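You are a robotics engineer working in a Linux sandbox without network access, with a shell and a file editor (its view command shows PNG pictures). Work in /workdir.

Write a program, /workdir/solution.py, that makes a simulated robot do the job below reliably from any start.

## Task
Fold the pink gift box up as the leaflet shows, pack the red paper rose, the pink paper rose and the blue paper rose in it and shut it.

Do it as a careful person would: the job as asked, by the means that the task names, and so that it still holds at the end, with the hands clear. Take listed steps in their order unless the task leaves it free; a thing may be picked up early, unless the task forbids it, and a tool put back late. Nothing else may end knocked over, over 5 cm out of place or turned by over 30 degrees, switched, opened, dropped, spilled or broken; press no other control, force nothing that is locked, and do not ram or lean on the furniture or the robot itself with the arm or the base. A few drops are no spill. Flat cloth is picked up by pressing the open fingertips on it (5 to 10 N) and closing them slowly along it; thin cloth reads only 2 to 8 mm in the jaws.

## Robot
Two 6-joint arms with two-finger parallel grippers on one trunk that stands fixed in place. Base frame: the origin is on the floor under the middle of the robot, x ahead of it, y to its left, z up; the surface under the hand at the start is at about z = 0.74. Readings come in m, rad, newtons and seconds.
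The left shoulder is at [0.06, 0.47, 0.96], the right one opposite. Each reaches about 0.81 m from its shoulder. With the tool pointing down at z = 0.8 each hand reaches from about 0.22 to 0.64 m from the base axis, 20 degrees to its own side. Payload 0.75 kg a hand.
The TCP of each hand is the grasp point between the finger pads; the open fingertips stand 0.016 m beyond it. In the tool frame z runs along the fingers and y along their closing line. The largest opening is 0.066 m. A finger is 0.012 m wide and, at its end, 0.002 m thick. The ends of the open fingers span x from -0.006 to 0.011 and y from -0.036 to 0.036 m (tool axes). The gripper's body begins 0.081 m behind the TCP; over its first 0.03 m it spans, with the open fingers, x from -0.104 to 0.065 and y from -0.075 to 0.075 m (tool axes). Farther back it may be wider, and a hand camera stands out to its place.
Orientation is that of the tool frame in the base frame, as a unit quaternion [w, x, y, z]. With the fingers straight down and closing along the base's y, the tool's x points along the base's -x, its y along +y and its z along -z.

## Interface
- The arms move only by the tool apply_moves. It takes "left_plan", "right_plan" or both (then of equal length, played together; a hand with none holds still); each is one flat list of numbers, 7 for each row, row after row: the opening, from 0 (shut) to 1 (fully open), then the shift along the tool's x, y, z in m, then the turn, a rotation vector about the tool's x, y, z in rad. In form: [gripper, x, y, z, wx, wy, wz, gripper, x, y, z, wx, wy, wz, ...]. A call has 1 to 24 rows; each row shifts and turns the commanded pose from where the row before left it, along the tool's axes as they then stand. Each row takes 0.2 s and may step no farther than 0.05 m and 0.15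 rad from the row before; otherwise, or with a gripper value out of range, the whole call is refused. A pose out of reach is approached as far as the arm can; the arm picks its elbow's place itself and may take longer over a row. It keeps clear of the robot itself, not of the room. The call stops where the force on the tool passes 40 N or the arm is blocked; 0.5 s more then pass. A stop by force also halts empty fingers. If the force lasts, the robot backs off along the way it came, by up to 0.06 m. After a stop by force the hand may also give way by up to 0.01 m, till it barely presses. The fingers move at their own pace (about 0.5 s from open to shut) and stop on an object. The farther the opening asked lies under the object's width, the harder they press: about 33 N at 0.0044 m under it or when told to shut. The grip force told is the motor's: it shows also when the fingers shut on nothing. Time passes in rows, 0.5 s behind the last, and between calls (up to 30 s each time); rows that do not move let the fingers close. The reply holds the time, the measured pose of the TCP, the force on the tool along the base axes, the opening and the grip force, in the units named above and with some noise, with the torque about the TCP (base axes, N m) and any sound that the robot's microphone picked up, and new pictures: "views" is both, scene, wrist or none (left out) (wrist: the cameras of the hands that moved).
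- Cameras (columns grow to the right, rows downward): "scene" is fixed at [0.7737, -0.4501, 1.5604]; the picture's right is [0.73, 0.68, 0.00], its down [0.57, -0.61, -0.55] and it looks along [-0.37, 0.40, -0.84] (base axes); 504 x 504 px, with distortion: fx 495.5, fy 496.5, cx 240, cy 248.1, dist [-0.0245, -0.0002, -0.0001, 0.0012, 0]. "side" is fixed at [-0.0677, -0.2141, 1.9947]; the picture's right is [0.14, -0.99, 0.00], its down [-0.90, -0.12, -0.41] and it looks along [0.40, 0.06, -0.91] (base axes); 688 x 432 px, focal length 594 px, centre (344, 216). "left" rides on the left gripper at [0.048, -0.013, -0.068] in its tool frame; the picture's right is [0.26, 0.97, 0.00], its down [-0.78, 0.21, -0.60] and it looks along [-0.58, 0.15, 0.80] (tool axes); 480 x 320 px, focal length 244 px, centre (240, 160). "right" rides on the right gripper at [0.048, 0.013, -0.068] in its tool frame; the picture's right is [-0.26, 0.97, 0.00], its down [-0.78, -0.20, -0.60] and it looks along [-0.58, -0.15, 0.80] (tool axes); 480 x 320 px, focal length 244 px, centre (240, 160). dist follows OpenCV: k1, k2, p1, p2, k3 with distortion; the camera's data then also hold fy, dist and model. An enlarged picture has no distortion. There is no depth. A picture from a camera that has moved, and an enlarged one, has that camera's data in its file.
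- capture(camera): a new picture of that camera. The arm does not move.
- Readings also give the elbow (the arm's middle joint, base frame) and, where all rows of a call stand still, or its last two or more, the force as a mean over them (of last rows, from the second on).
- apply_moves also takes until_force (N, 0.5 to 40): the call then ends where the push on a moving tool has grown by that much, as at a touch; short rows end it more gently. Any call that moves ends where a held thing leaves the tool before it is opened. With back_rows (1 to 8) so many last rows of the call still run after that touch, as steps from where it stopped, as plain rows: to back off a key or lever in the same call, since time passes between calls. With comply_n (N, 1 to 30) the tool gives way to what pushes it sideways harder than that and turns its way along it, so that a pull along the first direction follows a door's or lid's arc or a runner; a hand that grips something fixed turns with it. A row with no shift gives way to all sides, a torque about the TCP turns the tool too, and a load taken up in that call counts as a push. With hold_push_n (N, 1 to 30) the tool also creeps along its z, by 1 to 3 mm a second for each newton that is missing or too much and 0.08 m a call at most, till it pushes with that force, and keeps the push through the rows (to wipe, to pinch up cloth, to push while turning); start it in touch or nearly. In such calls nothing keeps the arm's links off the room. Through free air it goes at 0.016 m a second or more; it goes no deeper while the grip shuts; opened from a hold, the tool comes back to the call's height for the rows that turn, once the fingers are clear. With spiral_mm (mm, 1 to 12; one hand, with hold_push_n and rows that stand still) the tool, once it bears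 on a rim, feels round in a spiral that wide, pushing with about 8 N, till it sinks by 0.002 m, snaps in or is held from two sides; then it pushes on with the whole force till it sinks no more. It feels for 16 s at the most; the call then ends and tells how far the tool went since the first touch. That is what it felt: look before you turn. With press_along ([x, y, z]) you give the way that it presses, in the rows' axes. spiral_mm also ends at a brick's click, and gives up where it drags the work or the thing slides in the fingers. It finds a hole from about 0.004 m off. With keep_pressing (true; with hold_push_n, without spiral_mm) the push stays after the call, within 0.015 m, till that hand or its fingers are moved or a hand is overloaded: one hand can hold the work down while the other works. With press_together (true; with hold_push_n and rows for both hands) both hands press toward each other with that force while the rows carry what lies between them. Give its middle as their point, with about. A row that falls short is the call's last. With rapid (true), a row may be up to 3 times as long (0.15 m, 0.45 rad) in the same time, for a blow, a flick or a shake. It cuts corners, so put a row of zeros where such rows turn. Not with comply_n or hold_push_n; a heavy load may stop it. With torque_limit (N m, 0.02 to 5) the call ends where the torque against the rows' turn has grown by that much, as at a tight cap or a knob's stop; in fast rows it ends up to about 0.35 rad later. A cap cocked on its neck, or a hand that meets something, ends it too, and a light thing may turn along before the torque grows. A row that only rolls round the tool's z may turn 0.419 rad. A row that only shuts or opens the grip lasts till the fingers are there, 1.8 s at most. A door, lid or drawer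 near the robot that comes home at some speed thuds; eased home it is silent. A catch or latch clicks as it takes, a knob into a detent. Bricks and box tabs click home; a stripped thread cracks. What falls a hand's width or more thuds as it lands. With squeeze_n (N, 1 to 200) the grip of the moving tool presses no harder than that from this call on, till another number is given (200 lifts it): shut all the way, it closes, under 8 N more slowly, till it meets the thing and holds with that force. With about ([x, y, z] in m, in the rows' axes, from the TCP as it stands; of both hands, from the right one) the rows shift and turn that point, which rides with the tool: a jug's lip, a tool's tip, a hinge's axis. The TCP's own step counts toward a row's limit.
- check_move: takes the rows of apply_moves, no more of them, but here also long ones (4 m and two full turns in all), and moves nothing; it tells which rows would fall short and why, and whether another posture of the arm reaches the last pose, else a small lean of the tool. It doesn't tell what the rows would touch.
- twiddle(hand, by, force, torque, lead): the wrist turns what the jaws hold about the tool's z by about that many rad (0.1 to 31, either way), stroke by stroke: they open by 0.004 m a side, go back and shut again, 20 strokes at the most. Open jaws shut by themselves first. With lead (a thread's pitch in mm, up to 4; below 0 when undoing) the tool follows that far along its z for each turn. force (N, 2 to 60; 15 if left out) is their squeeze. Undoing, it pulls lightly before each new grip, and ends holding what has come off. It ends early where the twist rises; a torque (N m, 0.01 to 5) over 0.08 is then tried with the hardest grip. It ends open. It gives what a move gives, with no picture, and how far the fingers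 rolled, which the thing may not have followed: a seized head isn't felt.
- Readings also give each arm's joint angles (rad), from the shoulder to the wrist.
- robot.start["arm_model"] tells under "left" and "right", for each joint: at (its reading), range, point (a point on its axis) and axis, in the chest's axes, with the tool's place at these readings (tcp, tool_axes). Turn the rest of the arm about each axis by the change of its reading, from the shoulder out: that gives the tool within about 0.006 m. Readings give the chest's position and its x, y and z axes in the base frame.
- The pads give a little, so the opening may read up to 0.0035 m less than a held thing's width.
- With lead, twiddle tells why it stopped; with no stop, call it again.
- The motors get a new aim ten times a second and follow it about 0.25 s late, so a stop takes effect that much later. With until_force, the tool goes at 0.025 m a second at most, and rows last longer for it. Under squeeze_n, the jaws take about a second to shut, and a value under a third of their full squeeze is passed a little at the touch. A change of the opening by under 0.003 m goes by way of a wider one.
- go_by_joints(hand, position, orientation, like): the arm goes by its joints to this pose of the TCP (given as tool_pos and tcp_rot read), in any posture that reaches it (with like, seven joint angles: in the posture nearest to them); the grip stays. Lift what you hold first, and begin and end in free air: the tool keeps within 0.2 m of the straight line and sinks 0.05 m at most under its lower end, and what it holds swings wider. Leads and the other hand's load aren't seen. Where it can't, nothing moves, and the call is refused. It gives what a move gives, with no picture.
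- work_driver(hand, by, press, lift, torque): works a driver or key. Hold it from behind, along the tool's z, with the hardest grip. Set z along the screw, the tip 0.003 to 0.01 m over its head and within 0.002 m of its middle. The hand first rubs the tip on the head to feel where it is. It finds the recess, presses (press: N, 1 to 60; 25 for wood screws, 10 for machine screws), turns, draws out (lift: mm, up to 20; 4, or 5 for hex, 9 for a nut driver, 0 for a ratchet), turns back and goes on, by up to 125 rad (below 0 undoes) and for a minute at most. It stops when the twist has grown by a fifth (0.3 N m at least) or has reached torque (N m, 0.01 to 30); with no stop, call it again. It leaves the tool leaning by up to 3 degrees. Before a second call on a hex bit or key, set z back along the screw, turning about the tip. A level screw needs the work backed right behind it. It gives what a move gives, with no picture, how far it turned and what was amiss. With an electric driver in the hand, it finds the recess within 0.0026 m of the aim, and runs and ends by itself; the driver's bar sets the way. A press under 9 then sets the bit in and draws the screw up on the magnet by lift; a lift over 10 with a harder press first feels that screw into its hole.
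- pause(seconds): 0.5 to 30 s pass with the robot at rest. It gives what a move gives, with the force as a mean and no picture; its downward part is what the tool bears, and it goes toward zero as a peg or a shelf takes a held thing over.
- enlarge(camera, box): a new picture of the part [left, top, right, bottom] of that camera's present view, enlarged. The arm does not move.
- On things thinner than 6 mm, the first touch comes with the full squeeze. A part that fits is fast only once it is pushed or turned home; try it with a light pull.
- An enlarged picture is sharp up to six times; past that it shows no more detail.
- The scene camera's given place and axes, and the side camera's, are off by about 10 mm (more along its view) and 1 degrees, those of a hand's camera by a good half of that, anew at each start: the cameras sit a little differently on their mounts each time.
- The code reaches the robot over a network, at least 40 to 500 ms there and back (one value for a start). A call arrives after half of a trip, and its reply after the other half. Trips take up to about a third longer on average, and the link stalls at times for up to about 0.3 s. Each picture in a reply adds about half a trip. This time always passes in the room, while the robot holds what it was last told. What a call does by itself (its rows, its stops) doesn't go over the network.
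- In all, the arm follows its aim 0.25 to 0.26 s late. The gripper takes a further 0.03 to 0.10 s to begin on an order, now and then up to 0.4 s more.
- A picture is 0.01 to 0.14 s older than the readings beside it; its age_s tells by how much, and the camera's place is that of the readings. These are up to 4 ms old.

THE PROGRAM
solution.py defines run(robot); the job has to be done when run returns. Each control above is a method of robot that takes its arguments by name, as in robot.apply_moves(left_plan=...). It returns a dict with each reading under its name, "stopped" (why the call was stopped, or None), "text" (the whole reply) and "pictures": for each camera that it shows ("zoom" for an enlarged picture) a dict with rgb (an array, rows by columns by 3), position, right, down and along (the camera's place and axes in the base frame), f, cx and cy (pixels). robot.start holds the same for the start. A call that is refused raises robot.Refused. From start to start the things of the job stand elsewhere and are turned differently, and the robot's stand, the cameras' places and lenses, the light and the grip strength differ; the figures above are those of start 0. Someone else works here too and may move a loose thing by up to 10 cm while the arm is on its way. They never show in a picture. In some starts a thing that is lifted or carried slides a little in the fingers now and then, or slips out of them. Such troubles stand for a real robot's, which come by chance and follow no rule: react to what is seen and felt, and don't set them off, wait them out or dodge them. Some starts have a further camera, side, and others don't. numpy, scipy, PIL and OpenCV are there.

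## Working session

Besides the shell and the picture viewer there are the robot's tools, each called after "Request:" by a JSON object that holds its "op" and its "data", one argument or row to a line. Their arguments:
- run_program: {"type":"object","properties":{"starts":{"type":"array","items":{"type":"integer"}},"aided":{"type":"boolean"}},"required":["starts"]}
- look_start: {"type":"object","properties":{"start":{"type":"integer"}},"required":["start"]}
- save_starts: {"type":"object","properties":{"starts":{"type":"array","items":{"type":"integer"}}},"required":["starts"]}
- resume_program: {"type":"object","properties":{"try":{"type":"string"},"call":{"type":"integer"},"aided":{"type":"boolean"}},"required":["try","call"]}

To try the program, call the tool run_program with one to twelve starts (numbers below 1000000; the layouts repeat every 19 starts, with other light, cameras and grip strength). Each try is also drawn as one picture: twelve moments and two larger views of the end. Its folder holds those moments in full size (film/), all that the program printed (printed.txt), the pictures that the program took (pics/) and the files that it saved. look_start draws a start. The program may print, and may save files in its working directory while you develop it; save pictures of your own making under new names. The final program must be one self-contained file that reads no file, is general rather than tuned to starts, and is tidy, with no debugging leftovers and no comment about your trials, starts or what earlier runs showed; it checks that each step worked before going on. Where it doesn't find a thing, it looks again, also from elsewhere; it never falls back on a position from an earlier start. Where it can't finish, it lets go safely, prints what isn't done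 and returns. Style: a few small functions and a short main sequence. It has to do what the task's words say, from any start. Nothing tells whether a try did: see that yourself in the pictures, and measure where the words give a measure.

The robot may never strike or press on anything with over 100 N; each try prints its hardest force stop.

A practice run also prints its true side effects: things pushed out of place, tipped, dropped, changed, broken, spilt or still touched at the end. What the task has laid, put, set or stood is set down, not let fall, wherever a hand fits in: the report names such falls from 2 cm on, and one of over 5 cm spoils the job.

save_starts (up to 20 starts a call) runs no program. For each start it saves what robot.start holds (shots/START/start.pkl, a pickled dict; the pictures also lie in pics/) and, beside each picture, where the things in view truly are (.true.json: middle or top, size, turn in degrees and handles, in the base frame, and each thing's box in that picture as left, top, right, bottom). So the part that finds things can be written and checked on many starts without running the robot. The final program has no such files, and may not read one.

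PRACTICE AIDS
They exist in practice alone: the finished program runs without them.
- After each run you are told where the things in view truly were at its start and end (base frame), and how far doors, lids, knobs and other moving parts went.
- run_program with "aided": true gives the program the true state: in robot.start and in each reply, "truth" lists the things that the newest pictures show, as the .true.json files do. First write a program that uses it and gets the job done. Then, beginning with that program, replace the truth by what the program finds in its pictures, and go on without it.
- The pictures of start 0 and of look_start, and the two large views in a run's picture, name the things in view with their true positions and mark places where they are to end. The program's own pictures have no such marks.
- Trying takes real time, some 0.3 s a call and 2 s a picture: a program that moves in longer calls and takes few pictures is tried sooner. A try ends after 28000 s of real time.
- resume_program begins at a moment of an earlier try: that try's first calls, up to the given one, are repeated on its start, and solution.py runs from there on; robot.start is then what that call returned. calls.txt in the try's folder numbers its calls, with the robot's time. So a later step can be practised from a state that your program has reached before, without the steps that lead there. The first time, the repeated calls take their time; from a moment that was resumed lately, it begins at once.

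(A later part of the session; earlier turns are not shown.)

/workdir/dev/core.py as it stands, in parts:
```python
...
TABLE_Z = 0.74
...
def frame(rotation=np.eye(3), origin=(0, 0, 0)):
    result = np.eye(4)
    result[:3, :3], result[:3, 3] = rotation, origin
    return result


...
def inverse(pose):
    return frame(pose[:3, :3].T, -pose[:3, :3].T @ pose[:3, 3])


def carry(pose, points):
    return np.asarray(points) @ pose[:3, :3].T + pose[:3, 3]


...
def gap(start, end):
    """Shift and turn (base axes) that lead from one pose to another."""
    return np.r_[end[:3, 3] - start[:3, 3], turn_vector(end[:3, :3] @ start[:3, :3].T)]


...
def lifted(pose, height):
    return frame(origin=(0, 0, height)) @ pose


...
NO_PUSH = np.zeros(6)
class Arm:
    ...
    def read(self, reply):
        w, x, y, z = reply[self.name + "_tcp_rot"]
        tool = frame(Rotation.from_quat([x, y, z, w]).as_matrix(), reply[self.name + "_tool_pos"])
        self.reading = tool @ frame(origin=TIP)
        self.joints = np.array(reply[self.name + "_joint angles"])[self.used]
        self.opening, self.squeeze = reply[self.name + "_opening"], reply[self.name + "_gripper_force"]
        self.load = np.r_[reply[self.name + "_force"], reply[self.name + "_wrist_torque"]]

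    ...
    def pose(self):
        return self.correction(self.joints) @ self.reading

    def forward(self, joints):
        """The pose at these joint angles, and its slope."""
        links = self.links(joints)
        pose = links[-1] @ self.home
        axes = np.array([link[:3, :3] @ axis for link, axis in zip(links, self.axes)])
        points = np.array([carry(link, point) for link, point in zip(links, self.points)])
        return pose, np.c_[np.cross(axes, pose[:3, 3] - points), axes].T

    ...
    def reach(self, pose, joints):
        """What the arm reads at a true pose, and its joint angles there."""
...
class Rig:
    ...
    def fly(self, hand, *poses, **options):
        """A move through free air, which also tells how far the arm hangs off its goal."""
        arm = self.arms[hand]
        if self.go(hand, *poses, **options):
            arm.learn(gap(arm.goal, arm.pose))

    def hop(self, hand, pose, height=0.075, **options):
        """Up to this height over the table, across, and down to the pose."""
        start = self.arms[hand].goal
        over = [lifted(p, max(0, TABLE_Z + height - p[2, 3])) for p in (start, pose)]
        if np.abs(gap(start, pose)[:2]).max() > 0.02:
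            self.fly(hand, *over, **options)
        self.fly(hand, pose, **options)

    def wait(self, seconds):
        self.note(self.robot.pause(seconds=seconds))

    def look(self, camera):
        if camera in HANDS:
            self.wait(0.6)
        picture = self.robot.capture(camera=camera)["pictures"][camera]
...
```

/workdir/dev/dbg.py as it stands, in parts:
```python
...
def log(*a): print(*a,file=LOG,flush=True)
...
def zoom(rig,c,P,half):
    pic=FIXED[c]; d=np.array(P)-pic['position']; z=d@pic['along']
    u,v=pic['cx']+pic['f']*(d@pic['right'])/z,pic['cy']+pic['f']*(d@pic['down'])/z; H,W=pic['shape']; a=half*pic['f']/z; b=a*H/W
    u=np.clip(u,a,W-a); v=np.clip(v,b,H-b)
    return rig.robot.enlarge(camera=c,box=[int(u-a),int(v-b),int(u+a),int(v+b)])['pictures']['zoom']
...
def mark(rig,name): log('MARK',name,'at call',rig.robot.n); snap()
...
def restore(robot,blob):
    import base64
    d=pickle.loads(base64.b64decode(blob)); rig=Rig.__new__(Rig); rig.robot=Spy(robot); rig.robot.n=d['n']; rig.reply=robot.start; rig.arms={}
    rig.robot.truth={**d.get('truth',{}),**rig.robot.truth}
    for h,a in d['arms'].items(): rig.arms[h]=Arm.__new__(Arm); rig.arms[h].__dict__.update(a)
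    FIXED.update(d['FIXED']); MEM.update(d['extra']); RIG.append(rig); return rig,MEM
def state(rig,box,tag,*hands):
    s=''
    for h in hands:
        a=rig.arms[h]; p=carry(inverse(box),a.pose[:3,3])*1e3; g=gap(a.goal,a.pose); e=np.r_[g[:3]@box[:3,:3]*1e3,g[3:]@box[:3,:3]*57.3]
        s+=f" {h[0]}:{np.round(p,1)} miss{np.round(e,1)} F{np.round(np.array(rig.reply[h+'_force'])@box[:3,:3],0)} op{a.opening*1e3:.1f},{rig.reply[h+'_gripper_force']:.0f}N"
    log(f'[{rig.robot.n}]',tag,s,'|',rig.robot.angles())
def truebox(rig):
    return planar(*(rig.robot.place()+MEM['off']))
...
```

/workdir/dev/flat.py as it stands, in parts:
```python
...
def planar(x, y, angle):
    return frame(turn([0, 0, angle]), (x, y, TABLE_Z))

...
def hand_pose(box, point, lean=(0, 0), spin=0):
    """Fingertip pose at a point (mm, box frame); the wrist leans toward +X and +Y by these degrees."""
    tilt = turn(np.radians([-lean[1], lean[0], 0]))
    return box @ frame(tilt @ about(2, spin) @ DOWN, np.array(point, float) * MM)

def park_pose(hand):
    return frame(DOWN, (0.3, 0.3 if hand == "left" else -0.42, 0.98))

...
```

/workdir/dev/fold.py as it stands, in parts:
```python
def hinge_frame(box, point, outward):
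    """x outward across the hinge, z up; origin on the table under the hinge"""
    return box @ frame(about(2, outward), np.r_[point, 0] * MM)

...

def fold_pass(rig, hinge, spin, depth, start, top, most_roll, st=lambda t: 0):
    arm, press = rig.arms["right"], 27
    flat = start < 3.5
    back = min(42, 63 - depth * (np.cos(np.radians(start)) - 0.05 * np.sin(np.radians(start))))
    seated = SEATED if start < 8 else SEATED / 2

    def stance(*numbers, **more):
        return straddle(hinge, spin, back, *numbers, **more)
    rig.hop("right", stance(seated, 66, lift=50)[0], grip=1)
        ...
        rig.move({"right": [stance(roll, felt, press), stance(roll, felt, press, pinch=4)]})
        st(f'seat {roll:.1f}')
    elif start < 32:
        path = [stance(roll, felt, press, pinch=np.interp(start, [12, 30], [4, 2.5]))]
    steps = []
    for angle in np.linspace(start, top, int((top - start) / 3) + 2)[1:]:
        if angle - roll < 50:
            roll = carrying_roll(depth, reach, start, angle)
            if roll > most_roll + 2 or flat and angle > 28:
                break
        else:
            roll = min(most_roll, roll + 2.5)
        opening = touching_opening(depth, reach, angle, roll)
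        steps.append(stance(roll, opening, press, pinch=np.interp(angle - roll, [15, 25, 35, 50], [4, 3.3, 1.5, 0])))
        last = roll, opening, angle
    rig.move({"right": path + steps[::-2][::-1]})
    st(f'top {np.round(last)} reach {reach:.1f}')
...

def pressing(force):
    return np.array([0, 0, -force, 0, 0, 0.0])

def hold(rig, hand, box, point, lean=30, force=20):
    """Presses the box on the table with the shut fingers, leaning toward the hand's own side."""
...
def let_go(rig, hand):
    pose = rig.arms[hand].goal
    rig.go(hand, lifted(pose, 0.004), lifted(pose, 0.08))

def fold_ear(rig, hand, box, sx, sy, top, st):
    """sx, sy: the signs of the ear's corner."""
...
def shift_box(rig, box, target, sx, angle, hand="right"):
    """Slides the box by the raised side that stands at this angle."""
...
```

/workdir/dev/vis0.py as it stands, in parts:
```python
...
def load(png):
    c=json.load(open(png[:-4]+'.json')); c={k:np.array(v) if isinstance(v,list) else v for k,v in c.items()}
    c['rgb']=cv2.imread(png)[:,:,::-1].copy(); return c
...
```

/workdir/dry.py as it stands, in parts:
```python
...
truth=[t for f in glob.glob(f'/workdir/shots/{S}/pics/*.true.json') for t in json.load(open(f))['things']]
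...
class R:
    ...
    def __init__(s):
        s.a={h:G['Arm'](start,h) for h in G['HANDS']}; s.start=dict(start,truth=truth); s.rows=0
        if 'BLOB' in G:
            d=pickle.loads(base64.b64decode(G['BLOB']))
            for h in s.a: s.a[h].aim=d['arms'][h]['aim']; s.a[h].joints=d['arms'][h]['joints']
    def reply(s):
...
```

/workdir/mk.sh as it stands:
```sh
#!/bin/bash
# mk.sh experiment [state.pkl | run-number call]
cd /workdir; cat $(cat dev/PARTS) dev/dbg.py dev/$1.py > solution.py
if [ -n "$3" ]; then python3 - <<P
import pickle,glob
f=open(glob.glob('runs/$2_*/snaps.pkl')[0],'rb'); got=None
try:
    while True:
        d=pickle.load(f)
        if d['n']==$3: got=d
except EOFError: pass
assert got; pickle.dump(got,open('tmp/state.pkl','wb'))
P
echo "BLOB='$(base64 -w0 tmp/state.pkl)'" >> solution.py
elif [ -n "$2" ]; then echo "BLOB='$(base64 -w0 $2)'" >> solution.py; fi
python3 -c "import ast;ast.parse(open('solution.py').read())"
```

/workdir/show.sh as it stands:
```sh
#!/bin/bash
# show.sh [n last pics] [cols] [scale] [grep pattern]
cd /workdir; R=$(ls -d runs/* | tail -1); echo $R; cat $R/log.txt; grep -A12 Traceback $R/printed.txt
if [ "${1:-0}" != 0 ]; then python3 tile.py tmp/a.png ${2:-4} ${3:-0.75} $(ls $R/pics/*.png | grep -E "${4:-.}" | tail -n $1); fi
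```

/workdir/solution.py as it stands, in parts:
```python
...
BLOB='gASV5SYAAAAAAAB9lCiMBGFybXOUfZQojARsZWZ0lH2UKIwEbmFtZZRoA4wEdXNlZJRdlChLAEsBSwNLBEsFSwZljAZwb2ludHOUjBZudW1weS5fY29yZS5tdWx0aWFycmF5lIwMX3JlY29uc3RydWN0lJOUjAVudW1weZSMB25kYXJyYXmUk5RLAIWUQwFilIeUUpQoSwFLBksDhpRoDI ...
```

```bash
cd /workdir; ls runs | tail -5; ls runs/033_start1 runs/033_start1/pics | head -40; ls tmp | head -80; cat tile.py
```

```text
029_start1
030_start1
031_start1
032_start1
033_start1
runs/033_start1:
calls.txt
film
film.png
log.txt
printed.txt
snaps.pkl
solution.py
a.png
fitk.py
leaf.png
log.txt
q.py
s16.pkl
scenes0.png
scenes12.png
scenes18.png
scenes6.png
snaps.pkl
state.pkl
tr.py
track.pkl
import sys
from PIL import Image, ImageDraw
def tile(fs,out,cols=3,scale=1.0,label=True):
    ims=[Image.open(f).convert('RGB') if isinstance(f,str) else f for f in fs]
    ims=[im.resize((int(im.width*scale),int(im.height*scale)),Image.LANCZOS) for im in ims]
    w=max(i.width for i in ims);h=max(i.height for i in ims)
    W=Image.new('RGB',(w*min(cols,len(ims)),h*((len(ims)+cols-1)//cols)))
    for j,im in enumerate(ims):
        if label and isinstance(fs[j],str): ImageDraw.Draw(im).text((3,3),fs[j].split('/')[-1][:-4],fill=(255,255,0))
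        W.paste(im,((j%cols)*w,(j//cols)*h))
    W.save(out)
if __name__=='__main__':
    tile(sys.argv[4:],sys.argv[1],int(sys.argv[2]),float(sys.argv[3]))ls: cannot access 'runs/033_start1/pics': No such file or directory
```

View /workdir/start0/pics/000_side.png

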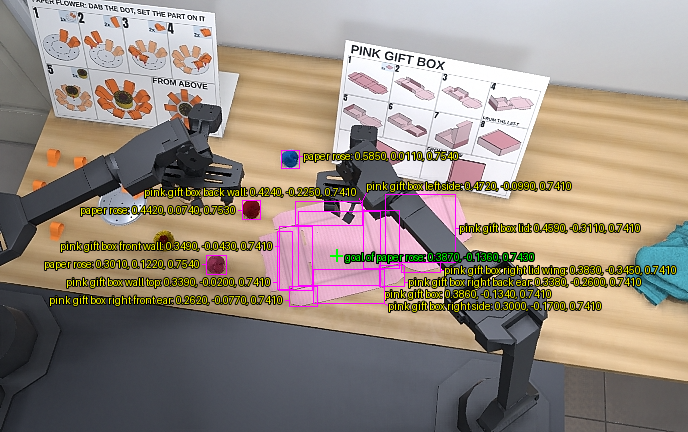

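View /workdir/tmp/leaf.png

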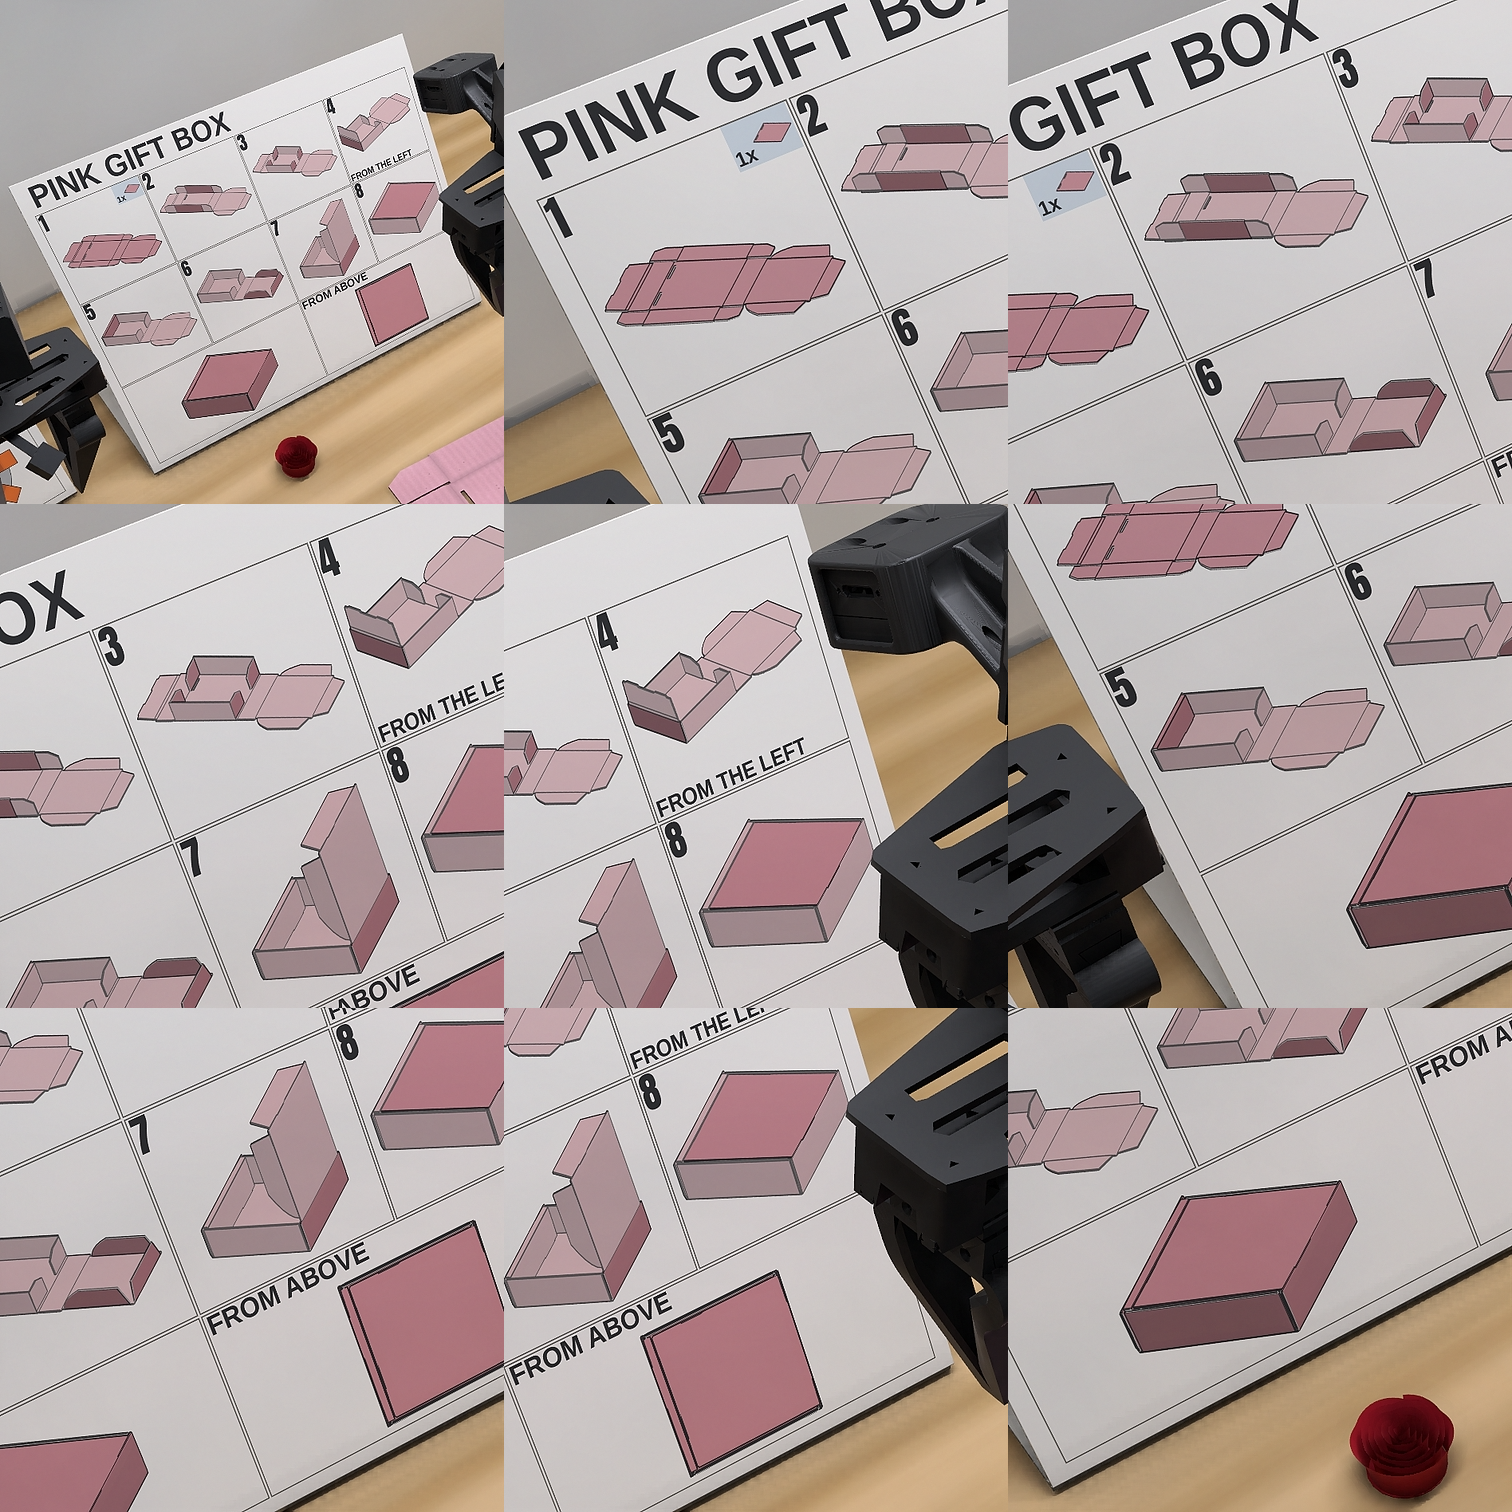

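```bash
cd /workdir; python3 - <<'P'
s=open('dev/core.py').read()
old=s[s.index("    def hop("):s.index("    def wait(")]
new='''    def hop(self, hand, pose, height=0.075, **options):
        """Up to this height over the table, across with the wrist turning the way it can, and down to the pose."""
        arm = self.arms[hand]
        start, end = (lifted(p, max(0, TABLE_Z + height - p[2, 3])) for p in (arm.goal, pose))
        joints = arm.reach(end, arm.planned * [1, 1, 1, 0, 1, 0])[1]
        middle = frame(arm.forward((arm.planned + joints) / 2)[0][:3, :3], (start[:3, 3] + end[:3, 3]) / 2)
        if abs(joints[5] - arm.planned[5]) > 2:
            self.fly(hand, start, middle, end, **options)
        elif np.abs(gap(start, end)[:2]).max() > 0.02:
            self.fly(hand, start, end, **options)
        if np.abs(gap(arm.goal, pose)).max() > 0.002:
            self.fly(hand, pose, **options)

'''
open('dev/core.py','w').write(s.replace(old,new))
P
cat > dev/e11.py <<'P'
def run(robot):
    rig,ex=restore(robot,BLOB)
    for worker,holder,sy in (('left','right',1),):
        box=truebox(rig)
        hold(rig,holder,box,(0,100 if sy<0 else -140),20); state(rig,box,'hold',holder)
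        for sx in (1,-1):
            box=truebox(rig)
            fold_ear(rig,worker,box,sx,sy,148,lambda t: state(rig,box,t,worker))
        let_go(rig,holder); mark(rig,'ears')
    for c in ('side','scene'): zoom(rig,c,box[:3,3],0.16)
P
./mk.sh e11 033 202 && python3 dry.py 1
```

```text
Traceback (most recent call last):
  File "/workdir/dry.py", line 35, in <module>
    G['run'](R()); print('dry ok')
    ~~~~~~~~^^^^^
  File "/workdir/solution.py", line 697, in run
    fold_ear(rig,worker,box,sx,sy,148,lambda t: state(rig,box,t,worker))
    ~~~~~~~~^^^^^^^^^^^^^^^^^^^^^^^^^^^^^^^^^^^^^^^^^^^^^^^^^^^^^^^^^^^^
  File "/workdir/solution.py", line 612, in fold_ear
    rig.go(hand, *[at(a) for a in np.linspace(70, top, 6)[1:]], swing=0.14); st('top')
    ~~~~~~^^^^^^^^^^^^^^^^^^^^^^^^^^^^^^^^^^^^^^^^^^^^^^^^^^^^^^^^^^^^^^^^^
  File "/workdir/solution.py", line 246, in go
    return self.move({hand: [(pose, grip, push) for pose in poses]}, **options)
           ~~~~~~~~~^^^^^^^^^^^^^^^^^^^^^^^^^^^^^^^^^^^^^^^^^^^^^^^^^^^^^^^^^^^
  File "/workdir/solution.py", line 230, in move
    rows = self.rows(paths, step, swing)
  File "/workdir/solution.py", line 219, in rows
    row = arms[hand].row(nudged(start.goal, way * share), start.grip + (grip - start.grip) * share,
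  File "/workdir/solution.py", line 182, in row
    reading, joints = self.reach(pose, self.planned)
                      ~~~~~~~~~~^^^^^^^^^^^^^^^^^^^^
  File "/workdir/solution.py", line 177, in reach
    raise Failed(f"the {self.name} arm does not reach {np.round(pose[:3, 3], 3)}")
<run_path>.Failed: the left arm does not reach [ 0.409 -0.017  0.764]
```

```bash
cd /workdir; python3 - <<'P'
s=open('dry.py').read()
s=s.replace("            for h in s.a: s.a[h].aim","            truth[:]=list(d['truth'].values())\n            for h in s.a: s.a[h].aim")
open('dry.py','w').write(s)
P
python3 dry.py 1
```

```text
dry ok
```

Request:
{"op": "resume_program", "data": {
  "try": "033_start1",
  "call": 202,
  "aided": true
}}

```text
start 1: the program ran to its end; ended at 424 s after 30 calls; force stops 0; side effects: none; picture: runs/034_start1/film.png
truly, at the start (base frame, m): pink gift box middle [0.354, -0.061, 0.741], turned 171.0 degrees; paper rose middle [0.533, 0.154, 0.753], turned -14.0 degrees; pink gift box inside top [0.354, -0.063, 0.743], turned 171.0 degrees; paper rose middle [0.345, 0.172, 0.754], turned 61.0 degrees; paper rose middle [0.631, 0.075, 0.754], turned 99.0 degrees; glue applicator middle [0.52, 0.275, 0.804], turned -90.0 degrees; fringed pompom middle [0.39, 0.3, 0.751], turned 90.0 degrees; pink gift box inner wall middle [0.378, 0.084, 0.741], turned to 0.0 degrees (shut 90.0, open 0.0); pink gift box wall top middle [0.374, 0.06, 0.741], turned to 0.0 degrees (shut 90.0, open 0.0); pink gift box back wall middle [0.338, -0.158, 0.741], turned to -0.0 degrees (shut 90.0, open 0.0); pink gift box right back ear middle [0.247, -0.143, 0.741], turned to 0.0 degrees (shut 90.0, open 0.0); pink gift box front wall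 middle [0.37, 0.036, 0.741], turned to -0.0 degrees (shut 90.0, open 0.0); pink gift box right front ear middle [0.278, 0.052, 0.741], turned to -0.0 degrees (shut 90.0, open 0.0); pink gift box right side middle [0.262, -0.047, 0.741], turned to -0.0 degrees (shut 90.0, open 0.0); pink gift box left back ear middle [0.43, -0.173, 0.741], turned to 0.0 degrees (shut 90.0, open 0.0); pink gift box lid middle [0.324, -0.25, 0.741], turned to 0.0 degrees (shut 90.0, open 0.0)
truly, at the end (base frame, m): pink gift box middle [0.356, -0.017, 0.742], turned 180.0 degrees; paper rose middle [0.533, 0.154, 0.753], turned -14.0 degrees; pink gift box inside top [0.356, -0.019, 0.743], turned 180.0 degrees; paper rose middle [0.345, 0.172, 0.754], turned 61.0 degrees; paper rose middle [0.631, 0.075, 0.754], turned 99.0 degrees; pink gift box right front ear middle [0.306, 0.058, 0.768], turned to 86.3 degrees (shut 90.0, open 0.0); pink gift box front wall middle [0.356, 0.081, 0.742], turned to 0.0 degrees (shut 90.0, open 0.0); pink gift box left front ear middle [0.403, 0.058, 0.766], turned to 86.5 degrees (shut 90.0, open 0.0); pink gift box lid middle [0.355, -0.209, 0.741], turned to 0.0 degrees (shut 90.0, open 0.0); pink gift box wall top middle [0.356, 0.106, 0.742], turned to 0.5 degrees (shut 90.0, open 0.0); pink gift box back wall middle [0.355, -0.116, 0.742], turned to -0.0 degrees (shut 90.0, open 0.0); pink gift box right side middle [0.28, -0.017, 0.763], turned to 78.1 degrees (shut 90.0, open 0.0); pink gift box right back ear middle [0.303, -0.093, 0.767], turned to 82.8 degrees (shut 90.0, open 0.0); pink gift box left back ear middle [0.405, -0.093, 0.766], turned to 83.2 degrees (shut 90.0, open 0.0); pink gift box inner wall middle [0.356, 0.131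, 0.742], turned to 0.1 degrees (shut 90.0, open 0.0); pink gift box right lid wing middle [0.272, -0.211, 0.742], turned to 0.2 degrees (shut 90.0, open 0.0)
truly, parts that move: pink gift box inner wall turns from 90 (shut) to 0 (open) degrees: 0 at the start, 0 to 0.1 on the way, 0.1 at the end; pink gift box wall top turns from 90 (shut) to 0 (open) degrees: 0 at the start, 0 to 0.5 on the way, 0.5 at the end; pink gift box back wall turns from 90 (shut) to 0 (open) degrees: -0 at the start, -0.4 to 0.2 on the way, -0 at the end; pink gift box right back ear turns from 90 (shut) to 0 (open) degrees: 0 at the start, 0 to 82.9 on the way, 82.8 at the end; pink gift box front wall turns from 90 (shut) to 0 (open) degrees: -0 at the start, -0 to 0.1 on the way, 0 at the end; pink gift box right front ear turns from 90 (shut) to 0 (open) degrees: -0 at the start, -0.2 to 148 on the way, 86.3 at the end; pink gift box right side turns from 90 (shut) to 0 (open) degrees: -0 at the start, -0 to 90.5 on the way, 78.1 at the end; pink gift box left back ear turns from 90 (shut) to 0 (open) degrees: 0 at the start, 0 to 83.2 on the way, 83.2 at the end
```

```bash
cd /workdir; ./show.sh 2 2 1.2
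```

```text
runs/034_start1
[207] hold  r:[  -0.2 -139.7    4.3] miss[-0.2  0.3  1.3  0.2 -0.2  0.2] F[-3. -2. 18.] op0.0,26N | Ls=83.0 Rs=77.9 LF=0.4 RF=-0.2 LB=83.2 RB=82.9 wt=0.5 Rw=0.2 box=[0.356, -0.017, 0.741],180.0,0
[212] pinch  l:[ 71.6 110.3  21.7] miss[ 0.1  1.  -2.3  0.2  0.3 -0.2] F[ 3. -2.  0.] op1.8,33N | Ls=89.1 LB=83.2 RB=82.9 wt=0.5 Rw=0.2 box=[0.357, -0.017, 0.742],180.0,0
[213] half  l:[37.7 86.5 23.2] miss[ 0.1  0.9 -0.8  0.3  0.2 -0.4] F[-5.  4.  1.] op1.8,33N | Ls=89.9 LF=69.7 LB=83.2 RB=82.9 wt=0.5 bw=-0.4 lid=0.9 Rw=0.2 box=[0.357, -0.017, 0.743],180.0,0
[214] top  l:[52.2 43.1 22.6] miss[-0.3  0.3 -1.4  0.2  0.3 -0.4] F[-6.  8.  1.] op1.8,33N | Ls=89.6 LF=147.7 LB=83.2 RB=82.9 wt=0.5 bw=-0.3 lid=0.7 Rw=0.2 box=[0.357, -0.017, 0.742],180.0,0
[218] off  l:[35.8 75.5 70.8] miss[ 0.3  0.9 -4.2  0.8  0.5 -0.2] F[ 1. -1. -3.] op22.8,0N | Ls=83.2 LF=86.6 LB=83.2 RB=82.9 wt=0.5 Rw=0.2 box=[0.357, -0.017, 0.741],180.0,0
[223] pinch  l:[-73.7 110.5  24.1] miss[-2.2  1.2  0.1  0.3  0.3 -0.4] F[-3.  5.  1.] op1.8,32N | Rs=89.9 LF=86.6 RF=0.5 LB=83.2 RB=82.8 wt=0.5 bw=0.2 Rw=0.2 box=[0.356, -0.016, 0.742],180.0,0
[224] half  l:[-38.9  87.2  23. ] miss[-1.3  1.5 -1.   0.2  0.2  0.6] F[-3.  5.  2.] op1.8,33N | Rs=90.4 LF=86.6 RF=69.4 LB=83.2 RB=82.8 wt=0.5 Rw=0.2 box=[0.356, -0.016, 0.741],180.0,0
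[225] top  l:[-53.4  43.   23. ] miss[-1.   0.2 -1.   0.2 -0.1  0.4] F[-4.  6.  4.] op1.8,34N | Rs=90.3 LF=86.6 RF=147.4 LB=83.2 RB=82.8 wt=0.5 Rw=0.2 box=[0.356, -0.016, 0.741],180.0,0
[229] off  l:[-36.8  74.5  70.2] miss[-1.3 -0.1 -4.8  0.8  0.4  0.1] F[ 1. -0. -4.] op22.8,0N | Rs=78.1 LF=86.6 RF=86.3 LB=83.2 RB=82.8 wt=0.5 Rw=0.2 box=[0.356, -0.016, 0.741],180.0,0
MARK ears at call 230
```

View /workdir/tmp/a.png

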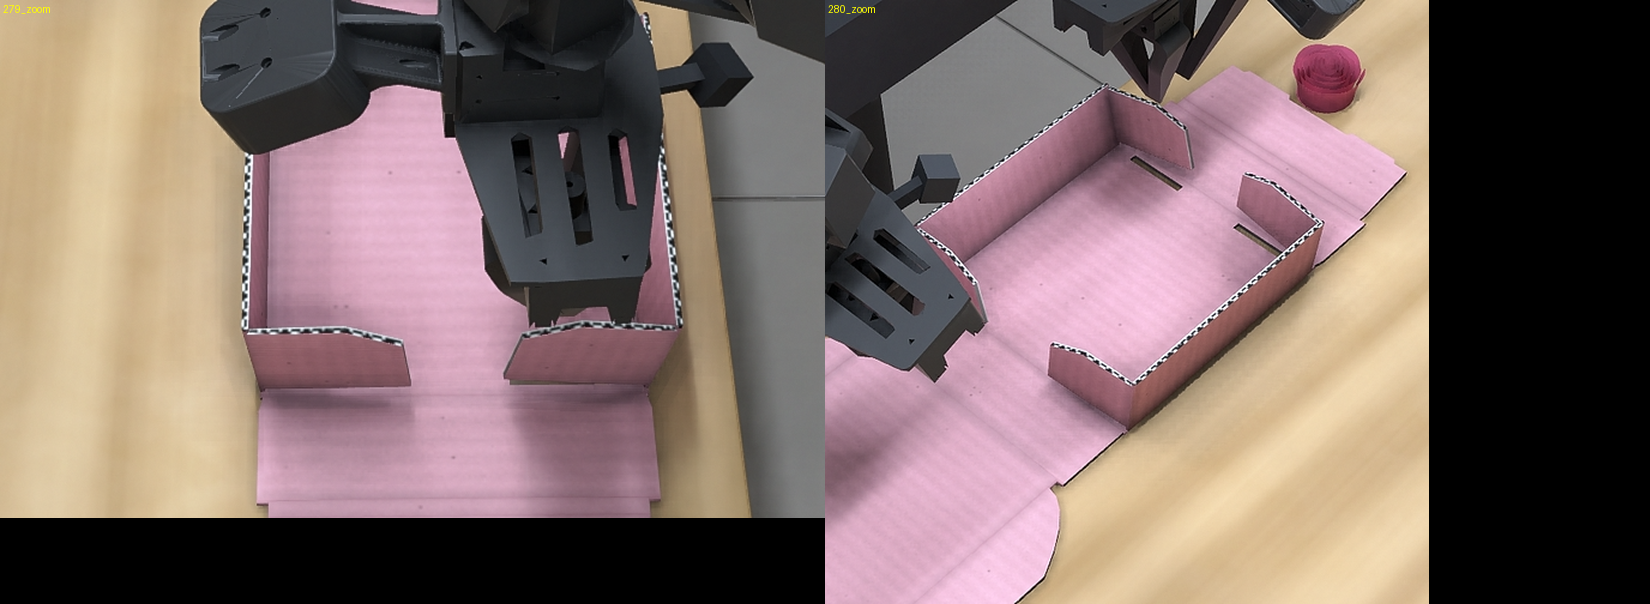

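```bash
cd /workdir
python3 - <<'P'
import json,glob,numpy as np
for s in range(19):
    T={}
    for f in glob.glob(f'shots/{s}/pics/*.true.json'):
        for t in json.load(open(f))['things']:
            c=t.get('centre') or t.get('top')
            T[(t['name'],round(c[0],2),round(c[1],2))]=t
    o=[]
    for (n,x,y),t in sorted(T.items()):
        if n.startswith('pink gift box ') or 'goal' in n: continue
        o.append(f"{n.split()[-1][:5]}({x:.2f},{y:.2f})")
    print(s,' '.join(o))
P
```

```text
0 appli(0.47,0.23) rose(0.30,0.12) rose(0.44,0.07) rose(0.58,0.01) box(0.39,-0.13)
1 pompo(0.39,0.30) appli(0.52,0.28) rose(0.34,0.17) rose(0.53,0.15) rose(0.63,0.07) box(0.35,-0.06)
2 pompo(0.39,0.30) appli(0.52,0.28) rose(0.31,0.07) rose(0.37,0.20) rose(0.56,0.20) box(0.44,-0.12)
3 pompo(0.34,0.35) appli(0.47,0.33) rose(0.29,0.11) rose(0.57,0.17) rose(0.61,0.08) box(0.42,-0.09)
4 pompo(0.29,0.20) appli(0.42,0.17) rose(0.32,0.10) rose(0.49,0.06) rose(0.54,-0.02) box(0.35,-0.16)
5 lid(0.38,0.53) pompo(0.29,0.40) appli(0.42,0.38) rose(0.30,0.27) rose(0.46,0.15) rose(0.46,0.27) box(0.26,-0.02)
6 pompo(0.29,0.30) appli(0.42,0.28) rose(0.27,0.10) rose(0.36,0.20) rose(0.51,0.16) box(0.44,-0.08)
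7 pompo(0.29,0.35) appli(0.42,0.33) rose(0.27,0.15) rose(0.35,0.26) rose(0.41,0.21) box(0.30,-0.08)
8 lid(0.38,0.47) pompo(0.29,0.35) appli(0.42,0.33) rose(0.30,0.18) rose(0.41,0.21) rose(0.53,0.15) box(0.37,-0.07)
9 lid(0.42,0.47) pompo(0.34,0.35) appli(0.47,0.33) rose(0.32,0.28) rose(0.46,0.23) rose(0.54,0.14) box(0.44,-0.10)
10 pompo(0.34,0.25) appli(0.47,0.23) rose(0.36,0.16) rose(0.39,-0.00) rose(0.53,0.11) box(0.44,-0.21)
11 lid(0.38,0.42) pompo(0.29,0.30) appli(0.42,0.28) rose(0.38,0.12) rose(0.47,0.13) rose(0.49,0.22) box(0.36,-0.12)
12 lid(0.42,0.38) pompo(0.34,0.25) appli(0.47,0.23) petal(0.33,0.50) rose(0.28,0.04) rose(0.33,0.18) rose(0.46,0.14) box(0.46,-0.07)
13 lid(0.38,0.42) pompo(0.29,0.30) appli(0.42,0.28) rose(0.29,0.07) rose(0.36,0.10) rose(0.43,0.20) box(0.39,-0.14)
14 lid(0.42,0.47) pompo(0.34,0.35) appli(0.47,0.33) rose(0.33,0.21) rose(0.49,0.06) rose(0.54,0.19) box(0.32,-0.07)
15 appli(0.47,0.28) rose(0.41,0.12) rose(0.50,0.09) rose(0.53,-0.08) box(0.32,-0.10)
16 pompo(0.29,0.30) appli(0.42,0.28) rose(0.34,0.17) rose(0.48,0.06) rose(0.49,-0.02) box(0.30,-0.06)
17 pompo(0.34,0.20) appli(0.47,0.17) rose(0.40,0.09) rose(0.43,-0.02) rose(0.52,-0.01) box(0.42,-0.24)
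18 appli(0.52,0.33) rose(0.41,0.20) rose(0.55,0.21) rose(0.66,0.13) box(0.41,-0.09)
```

```bash
cd /workdir; python3 - <<'P'
s=open('dev/fold.py').read()
a=s.index("def fold_pass"); b=s.index("def pressing")
body=s[a:b].replace('def fold_pass(rig, hinge','def fold_pass(rig, hand, hinge').replace('"right"','hand')
s=s[:a]+body+s[b:]
s+='''

def heading(degrees):
    return np.array([np.cos(np.radians(degrees)), np.sin(np.radians(degrees))])

def wall_point(wall, bend, along):
    """(Y, Z) of the inner wall's outer face, this far from its crease; bend is shared by the wall top's two creases."""
    crease = np.array([76.5, 1.25]) + 43.2 * heading(wall) + 6.7 * heading(wall + bend / 2)
    return crease + along * heading(wall + bend) + 1.25 * heading(wall + bend - 90)

def pusher(box, tip, lean, opening=0, spin=0):
    """The finger toward the lid has its tip at (Y, Z)."""
    middle = tip + (opening / 2 + 1.4) * heading(-lean)
    return hand_pose(box, (0, *middle), (0, lean), spin), np.clip(opening / 66, 0, 1), NO_PUSH
'''
open('dev/fold.py','w').write(s)
s=open('dev/dbg.py').read()
s+='''
def fold1(rig,name,pt,out,sp,L,top,R,good,h='right',tries=4,quiet=False):
    arm=rig.arms[h]; names=name.split('+')
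    ang=lambda: sum(rig.robot.truth[n]['now'] for n in names)
    def st(t):
        if quiet and not t.startswith(('top','off')): return
        b=truebox(rig); p=inverse(hinge_frame(b,pt,out))@arm.pose; a,c=sorted([carry(p,[0,s*arm.opening/2,0])[[0,2]]*1e3 for s in (1,-1)],key=lambda x:x[0])
        g=gap(arm.goal,arm.pose); R_=hinge_frame(b,pt,out)[:3,:3]
        log(f'[{rig.robot.n}]',t,np.round(a,1),np.round(c,1),'miss',np.round(g[:3]@R_*1e3),np.round(g[3:]@R_*57.3,1)[1],'F',np.round(arm.load[:3]@R_),f'op {arm.opening*1e3:.1f} {arm.squeeze:.0f}N',"a=",[rig.robot.truth[n]['now'] for n in names],rig.robot.truth['']['centre'][:2],rig.robot.truth['']['yaw'])
    for k in range(tries):
        a0=max(0,ang())
        if a0>good: break
        fold_pass(rig,h,hinge_frame(truebox(rig),pt,out),sp,L,a0,top,R,st)
'''
open('dev/dbg.py','w').write(s)
P
cat > dev/e12.py <<'P'
def run(robot):
    rig,ex=restore(robot,BLOB)
    rig.hop('left',park_pose('left'))
    shift_box(rig,truebox(rig),planar(.34,-.06,0),1,83); state(rig,truebox(rig),'shift')
    rig.hop('right',park_pose('right'))
    mark(rig,'shifted')
    fold1(rig,'wall top+inner wall',(0,123),90,-90,44,148,26,18,'left',3)
    mark(rig,'raised')
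    box=truebox(rig)
    for c in ('side','scene'): zoom(rig,c,carry(box,[0,.1,0]),0.12)
P
./mk.sh e12 034 230 && python3 dry.py 1
```

```text
dry ok
```

Request:
{"op": "resume_program", "data": {
  "try": "034_start1",
  "call": 230,
  "aided": true
}}

```text
start 1: the program ran to its end; ended at 494 s after 40 calls; force stops 0; side effects: none; picture: runs/035_start1/film.png
truly, at the start (base frame, m): pink gift box middle [0.354, -0.061, 0.741], turned 171.0 degrees; paper rose middle [0.533, 0.154, 0.753], turned -14.0 degrees; pink gift box inside top [0.354, -0.063, 0.743], turned 171.0 degrees; paper rose middle [0.345, 0.172, 0.754], turned 61.0 degrees; paper rose middle [0.631, 0.075, 0.754], turned 99.0 degrees; glue applicator middle [0.52, 0.275, 0.804], turned -90.0 degrees; fringed pompom middle [0.39, 0.3, 0.751], turned 90.0 degrees; pink gift box inner wall middle [0.378, 0.084, 0.741], turned to 0.0 degrees (shut 90.0, open 0.0); pink gift box wall top middle [0.374, 0.06, 0.741], turned to 0.0 degrees (shut 90.0, open 0.0); pink gift box back wall middle [0.338, -0.158, 0.741], turned to -0.0 degrees (shut 90.0, open 0.0); pink gift box right back ear middle [0.247, -0.143, 0.741], turned to 0.0 degrees (shut 90.0, open 0.0); pink gift box front wall middle [0.37, 0.036, 0.741], turned to -0.0 degrees (shut 90.0, open 0.0); pink gift box right front ear middle [0.278, 0.052, 0.741], turned to -0.0 degrees (shut 90.0, open 0.0); pink gift box right side middle [0.262, -0.047, 0.741], turned to -0.0 degrees (shut 90.0, open 0.0); pink gift box left back ear middle [0.43, -0.173, 0.741], turned to 0.0 degrees (shut 90.0, open 0.0); pink gift box lid middle [0.324, -0.25, 0.741], turned to 0.0 degrees (shut 90.0, open 0.0)
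truly, at the end (base frame, m): pink gift box middle [0.339, -0.06, 0.742], turned 179.0 degrees; paper rose middle [0.533, 0.154, 0.753], turned -14.0 degrees; pink gift box inside top [0.339, -0.061, 0.743], turned 179.0 degrees; paper rose middle [0.345, 0.172, 0.754], turned 61.0 degrees; paper rose middle [0.631, 0.075, 0.754], turned 99.0 degrees; pink gift box inner wall middle [0.341, 0.088, 0.742], turned to -0.5 degrees (shut 90.0, open 0.0); pink gift box wall top middle [0.341, 0.064, 0.742], turned to 0.8 degrees (shut 90.0, open 0.0); pink gift box front wall middle [0.34, 0.039, 0.742], turned to -0.0 degrees (shut 90.0, open 0.0); pink gift box left front ear middle [0.387, 0.015, 0.766], turned to 86.7 degrees (shut 90.0, open 0.0); pink gift box right front ear middle [0.291, 0.016, 0.768], turned to 86.0 degrees (shut 90.0, open 0.0); pink gift box left side middle [0.413, -0.061, 0.763], turned to 83.2 degrees (shut 90.0, open 0.0); pink gift box right side middle [0.263, -0.058, 0.763], turned to 77.9 degrees (shut 90.0, open 0.0); pink gift box left back ear middle [0.388, -0.136, 0.766], turned to 83.0 degrees (shut 90.0, open 0.0); pink gift box right back ear middle [0.286, -0.135, 0.767], turned to 82.7 degrees (shut 90.0, open 0.0); fringed pompom middle [0.39, 0.3, 0.751], turned 90.0 degrees; pink gift box back wall middle [0.338, -0.158, 0.742], turned to -0.0 degrees (shut 90.0, open 0.0)
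truly, parts that move: pink gift box inner wall turns from 90 (shut) to 0 (open) degrees: 0 at the start, -0.9 to 14.5 on the way, -0.5 at the end; pink gift box wall top turns from 90 (shut) to 0 (open) degrees: 0 at the start, 0 to 14 on the way, 0.8 at the end; pink gift box back wall turns from 90 (shut) to 0 (open) degrees: -0 at the start, -0.4 to 0.2 on the way, -0 at the end; pink gift box right back ear turns from 90 (shut) to 0 (open) degrees: 0 at the start, 0 to 82.9 on the way, 82.7 at the end; pink gift box front wall turns from 90 (shut) to 0 (open) degrees: -0 at the start, -0.2 to 0.3 on the way, -0 at the end; pink gift box right front ear turns from 90 (shut) to 0 (open) degrees: -0 at the start, -0.2 to 148 on the way, 86 at the end; pink gift box right side turns from 90 (shut) to 0 (open) degrees: -0 at the start, -0 to 90.5 on the way, 77.9 at the end; pink gift box left back ear turns from 90 (shut) to 0 (open) degrees: 0 at the start, 0 to 83.2 on the way, 83 at the end
```

```bash
cd /workdir; ./show.sh 2 2 1
```

```text
runs/035_start1
[240] shift  | Ls=82.4 Rs=78.0 LF=86.5 RF=86.3 LB=83.2 RB=82.8 fw=0.3 wt=0.5 Rw=0.2 box=[0.338, -0.059, 0.742],180.0,0
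MARK shifted at call 242
[246] press [-16.2   3.3] [48.9  0.7] miss [0. 0. 1.] 0.1 F [ 3.  1. 22.] op 65.2 0N a= [0.5, 0.1] [0.338, -0.06] 180.0
[247] close [-16.4   2.5] [44.9 -0.1] miss [ 1.  0. -0.] 0.2 F [ 2. -0. 19.] op 61.3 3N a= [0.6, 0.0] [0.338, -0.059] 180.0
[248] seat -3.0 [-15.5   2.6] [44.1  0. ] miss [2. 0. 0.] -0.5 F [-1. -2. 26.] op 59.7 8N a= [0.8, 0.1] [0.338, -0.058] 180.0
[249] top [16. 60. 27.] reach 18.8 [-15.4   2.9] [40.5 19.7] miss [ 3. -0.  0.] -0.3 F [ 7.  5. 23.] op 58.4 10N a= [14.0, 13.4] [0.338, -0.058] 180.0
[251] off [-19.3  50.3] [46.7 50.4] miss [-1.  1. -2.] -0.2 F [-7. -5. -4.] op 66.0 0N a= [0.8, -0.5] [0.337, -0.058] 180.0
[254] press [-16.3   2.5] [49.1  0.5] miss [0. 0. 0.] -0.4 F [ 7.  4. 23.] op 65.5 0N a= [0.8, -0.5] [0.338, -0.059] 180.0
[256] close [-15.6   2.7] [44.7  0.9] miss [2. 0. 0.] -0.5 F [ 9.  6. 25.] op 60.3 10N a= [1.0, -0.3] [0.338, -0.059] 180.0
[257] seat -3.7 [-15.1   2.4] [44.7 -0.3] miss [2. 0. 1.] -1.1 F [ 3.  2. 31.] op 59.9 9N a= [1.1, -0.9] [0.338, -0.058] 179.0
[258] top [17. 59. 27.] reach 18.2 [-14.7   3. ] [40.1 20.3] miss [2. 0. 0.] -0.9 F [11.  6. 27.] op 57.5 13N a= [13.7, 14.5] [0.338, -0.058] 179.0
[260] off [-17.2  48.4] [48.8 48.9] miss [-2. -1. -4.] -0.4 F [-7. -5. -3.] op 66.0 0N a= [0.8, -0.4] [0.338, -0.06] 179.0
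[263] press [-16.5   2.4] [48.8  0.1] miss [-0.  0.  0.] -0.1 F [ 3.  3. 27.] op 65.4 0N a= [0.8, -0.4] [0.339, -0.061] 179.0
[264] close [-16.8   2.5] [44.8  0.2] miss [1. 0. 0.] -0.1 F [ 6.  6. 25.] op 61.6 6N a= [0.9, -0.3] [0.339, -0.06] 179.0
[265] seat -3.3 [-15.4   2.7] [44.3 -0. ] miss [ 2. -0.  1.] -0.7 F [-2. -1. 27.] op 59.8 6N a= [0.9, -0.2] [0.339, -0.059] 179.0
[266] top [16. 60. 27.] reach 19.3 [-15.2   3.1] [40.3 19.9] miss [ 2. -0.  0.] -0.6 F [ 9.  5. 26.] op 58.0 10N a= [13.8, 13.6] [0.339, -0.059] 179.0
[268] off [-18.   48.2] [48.2 48.5] miss [-0.  1. -4.] -0.2 F [-6. -5. -3.] op 66.2 0N a= [0.8, -0.5] [0.339, -0.06] 179.0
MARK raised at call 268
```

```bash
cd /workdir; sed -i 's/ or flat and angle > 28:/:/' dev/fold.py; cat > dev/e12.py <<'P'
def run(robot):
    rig,ex=restore(robot,BLOB)
    fold1(rig,'wall top+inner wall',(0,123),90,-90,44,148,30,18,'left',2)
    mark(rig,'raised')
    box=truebox(rig); state(rig,box,'')
    for c in ('side','scene'): zoom(rig,c,carry(box,[0,.1,0]),0.12)
P
./mk.sh e12 035 242 && python3 dry.py 1
```

```text
Traceback (most recent call last):
  File "/workdir/dry.py", line 36, in <module>
    G['run'](R()); print('dry ok')
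    ~~~~~~~~^^^^^
  File "/workdir/solution.py", line 719, in run
    fold1(rig,'wall top+inner wall',(0,123),90,-90,44,148,30,18,'left',2)
    ~~~~~^^^^^^^^^^^^^^^^^^^^^^^^^^^^^^^^^^^^^^^^^^^^^^^^^^^^^^^^^^^^^^^^
  File "/workdir/solution.py", line 716, in fold1
    fold_pass(rig,h,hinge_frame(truebox(rig),pt,out),sp,L,a0,top,R,st)
    ~~~~~~~~~^^^^^^^^^^^^^^^^^^^^^^^^^^^^^^^^^^^^^^^^^^^^^^^^^^^^^^^^^
  File "/workdir/solution.py", line 578, in fold_pass
    rig.move({hand: path + steps[::-2][::-1]})
    ~~~~~~~~^^^^^^^^^^^^^^^^^^^^^^^^^^^^^^^^^^
  File "/workdir/solution.py", line 230, in move
    rows = self.rows(paths, step, swing)
  File "/workdir/solution.py", line 219, in rows
    row = arms[hand].row(nudged(start.goal, way * share), start.grip + (grip - start.grip) * share,
  File "/workdir/solution.py", line 182, in row
    reading, joints = self.reach(pose, self.planned)
                      ~~~~~~~~~~^^^^^^^^^^^^^^^^^^^^
  File "/workdir/solution.py", line 177, in reach
    raise Failed(f"the {self.name} arm does not reach {np.round(pose[:3, 3], 3)}")
<run_path>.Failed: the left arm does not reach [0.343 0.065 0.756]
```

```bash
cd /workdir; python3 - <<'P'
import json,glob
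seen=set()
for s in (4,12,17):
    for f in glob.glob(f'shots/{s}/pics/*.true.json'):
        for t in json.load(open(f))['things']:
            if not t['name'].startswith('pink gift box ') and (s,t['name']) not in seen:
                seen.add((s,t['name'])); print(s,{k:v for k,v in t.items() if k!='box'})
P
python3 tile.py tmp/a.png 2 1.1 $(ls shots/4/pics/*.png | grep -E "scene|side") $(ls shots/17/pics/*.png | grep -E "scene|side")
```

```text
4 {'name': 'pink gift box', 'centre': [0.349, -0.161, 0.741], 'size': [0.143, 0.153, 0.003], 'yaw': 141.0, 'tilt': 0, 'foot_top_z': [0.74, 0.743]}
4 {'name': 'paper rose', 'centre': [0.321, 0.098, 0.753], 'size': [0.042, 0.043, 0.027], 'yaw': 72.0, 'tilt': 0, 'foot_top_z': [0.74, 0.767]}
4 {'name': 'glue applicator', 'centre': [0.42, 0.175, 0.804], 'size': [0.03, 0.03, 0.1], 'yaw': -90.0, 'tilt': 0, 'foot_top_z': [0.754, 0.854]}
4 {'name': 'fringed pompom', 'centre': [0.29, 0.2, 0.751], 'size': [0.043, 0.043, 0.023], 'yaw': 90.0, 'tilt': 0, 'foot_top_z': [0.74, 0.763]}
12 {'name': 'pink gift box', 'centre': [0.464, -0.071, 0.741], 'size': [0.143, 0.153, 0.003], 'yaw': 171.0, 'tilt': 0, 'foot_top_z': [0.74, 0.743]}
12 {'name': 'paper rose', 'centre': [0.285, 0.037, 0.753], 'size': [0.042, 0.043, 0.027], 'yaw': -17.0, 'tilt': 0, 'foot_top_z': [0.74, 0.767]}
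12 {'name': 'glue applicator', 'centre': [0.47, 0.225, 0.804], 'size': [0.03, 0.03, 0.1], 'yaw': -90.0, 'tilt': 0, 'foot_top_z': [0.754, 0.854]}
12 {'name': 'fringed pompom', 'centre': [0.34, 0.25, 0.751], 'size': [0.043, 0.043, 0.023], 'yaw': 90.0, 'tilt': 0, 'foot_top_z': [0.74, 0.763]}
12 {'name': 'dotted tin lid', 'centre': [0.425, 0.375, 0.752], 'size': [0.112, 0.123, 0.024], 'yaw': -90.0, 'tilt': 0, 'foot_top_z': [0.74, 0.764]}
12 {'name': 'loop petal', 'centre': [0.329, 0.5, 0.751], 'size': [0.039, 0.02, 0.022], 'yaw': -6.0, 'tilt': 0, 'foot_top_z': [0.74, 0.762]}
17 {'name': 'pink gift box', 'centre': [0.417, -0.24, 0.741], 'size': [0.143, 0.153, 0.003], 'yaw': -154.0, 'tilt': 0, 'foot_top_z': [0.74, 0.743]}
17 {'name': 'paper rose', 'centre': [0.431, -0.021, 0.753], 'size': [0.042, 0.043, 0.027], 'yaw': -141.0, 'tilt': 0, 'foot_top_z': [0.74, 0.767]}
17 {'name': 'glue applicator', 'centre': [0.47, 0.175, 0.804], 'size': [0.03, 0.03, 0.1], 'yaw': -90.0, 'tilt': 0, 'foot_top_z': [0.754, 0.854]}
17 {'name': 'fringed pompom', 'centre': [0.34, 0.2, 0.751], 'size': [0.043, 0.043, 0.023], 'yaw': 90.0, 'tilt': 0, 'foot_top_z': [0.74, 0.763]}
```

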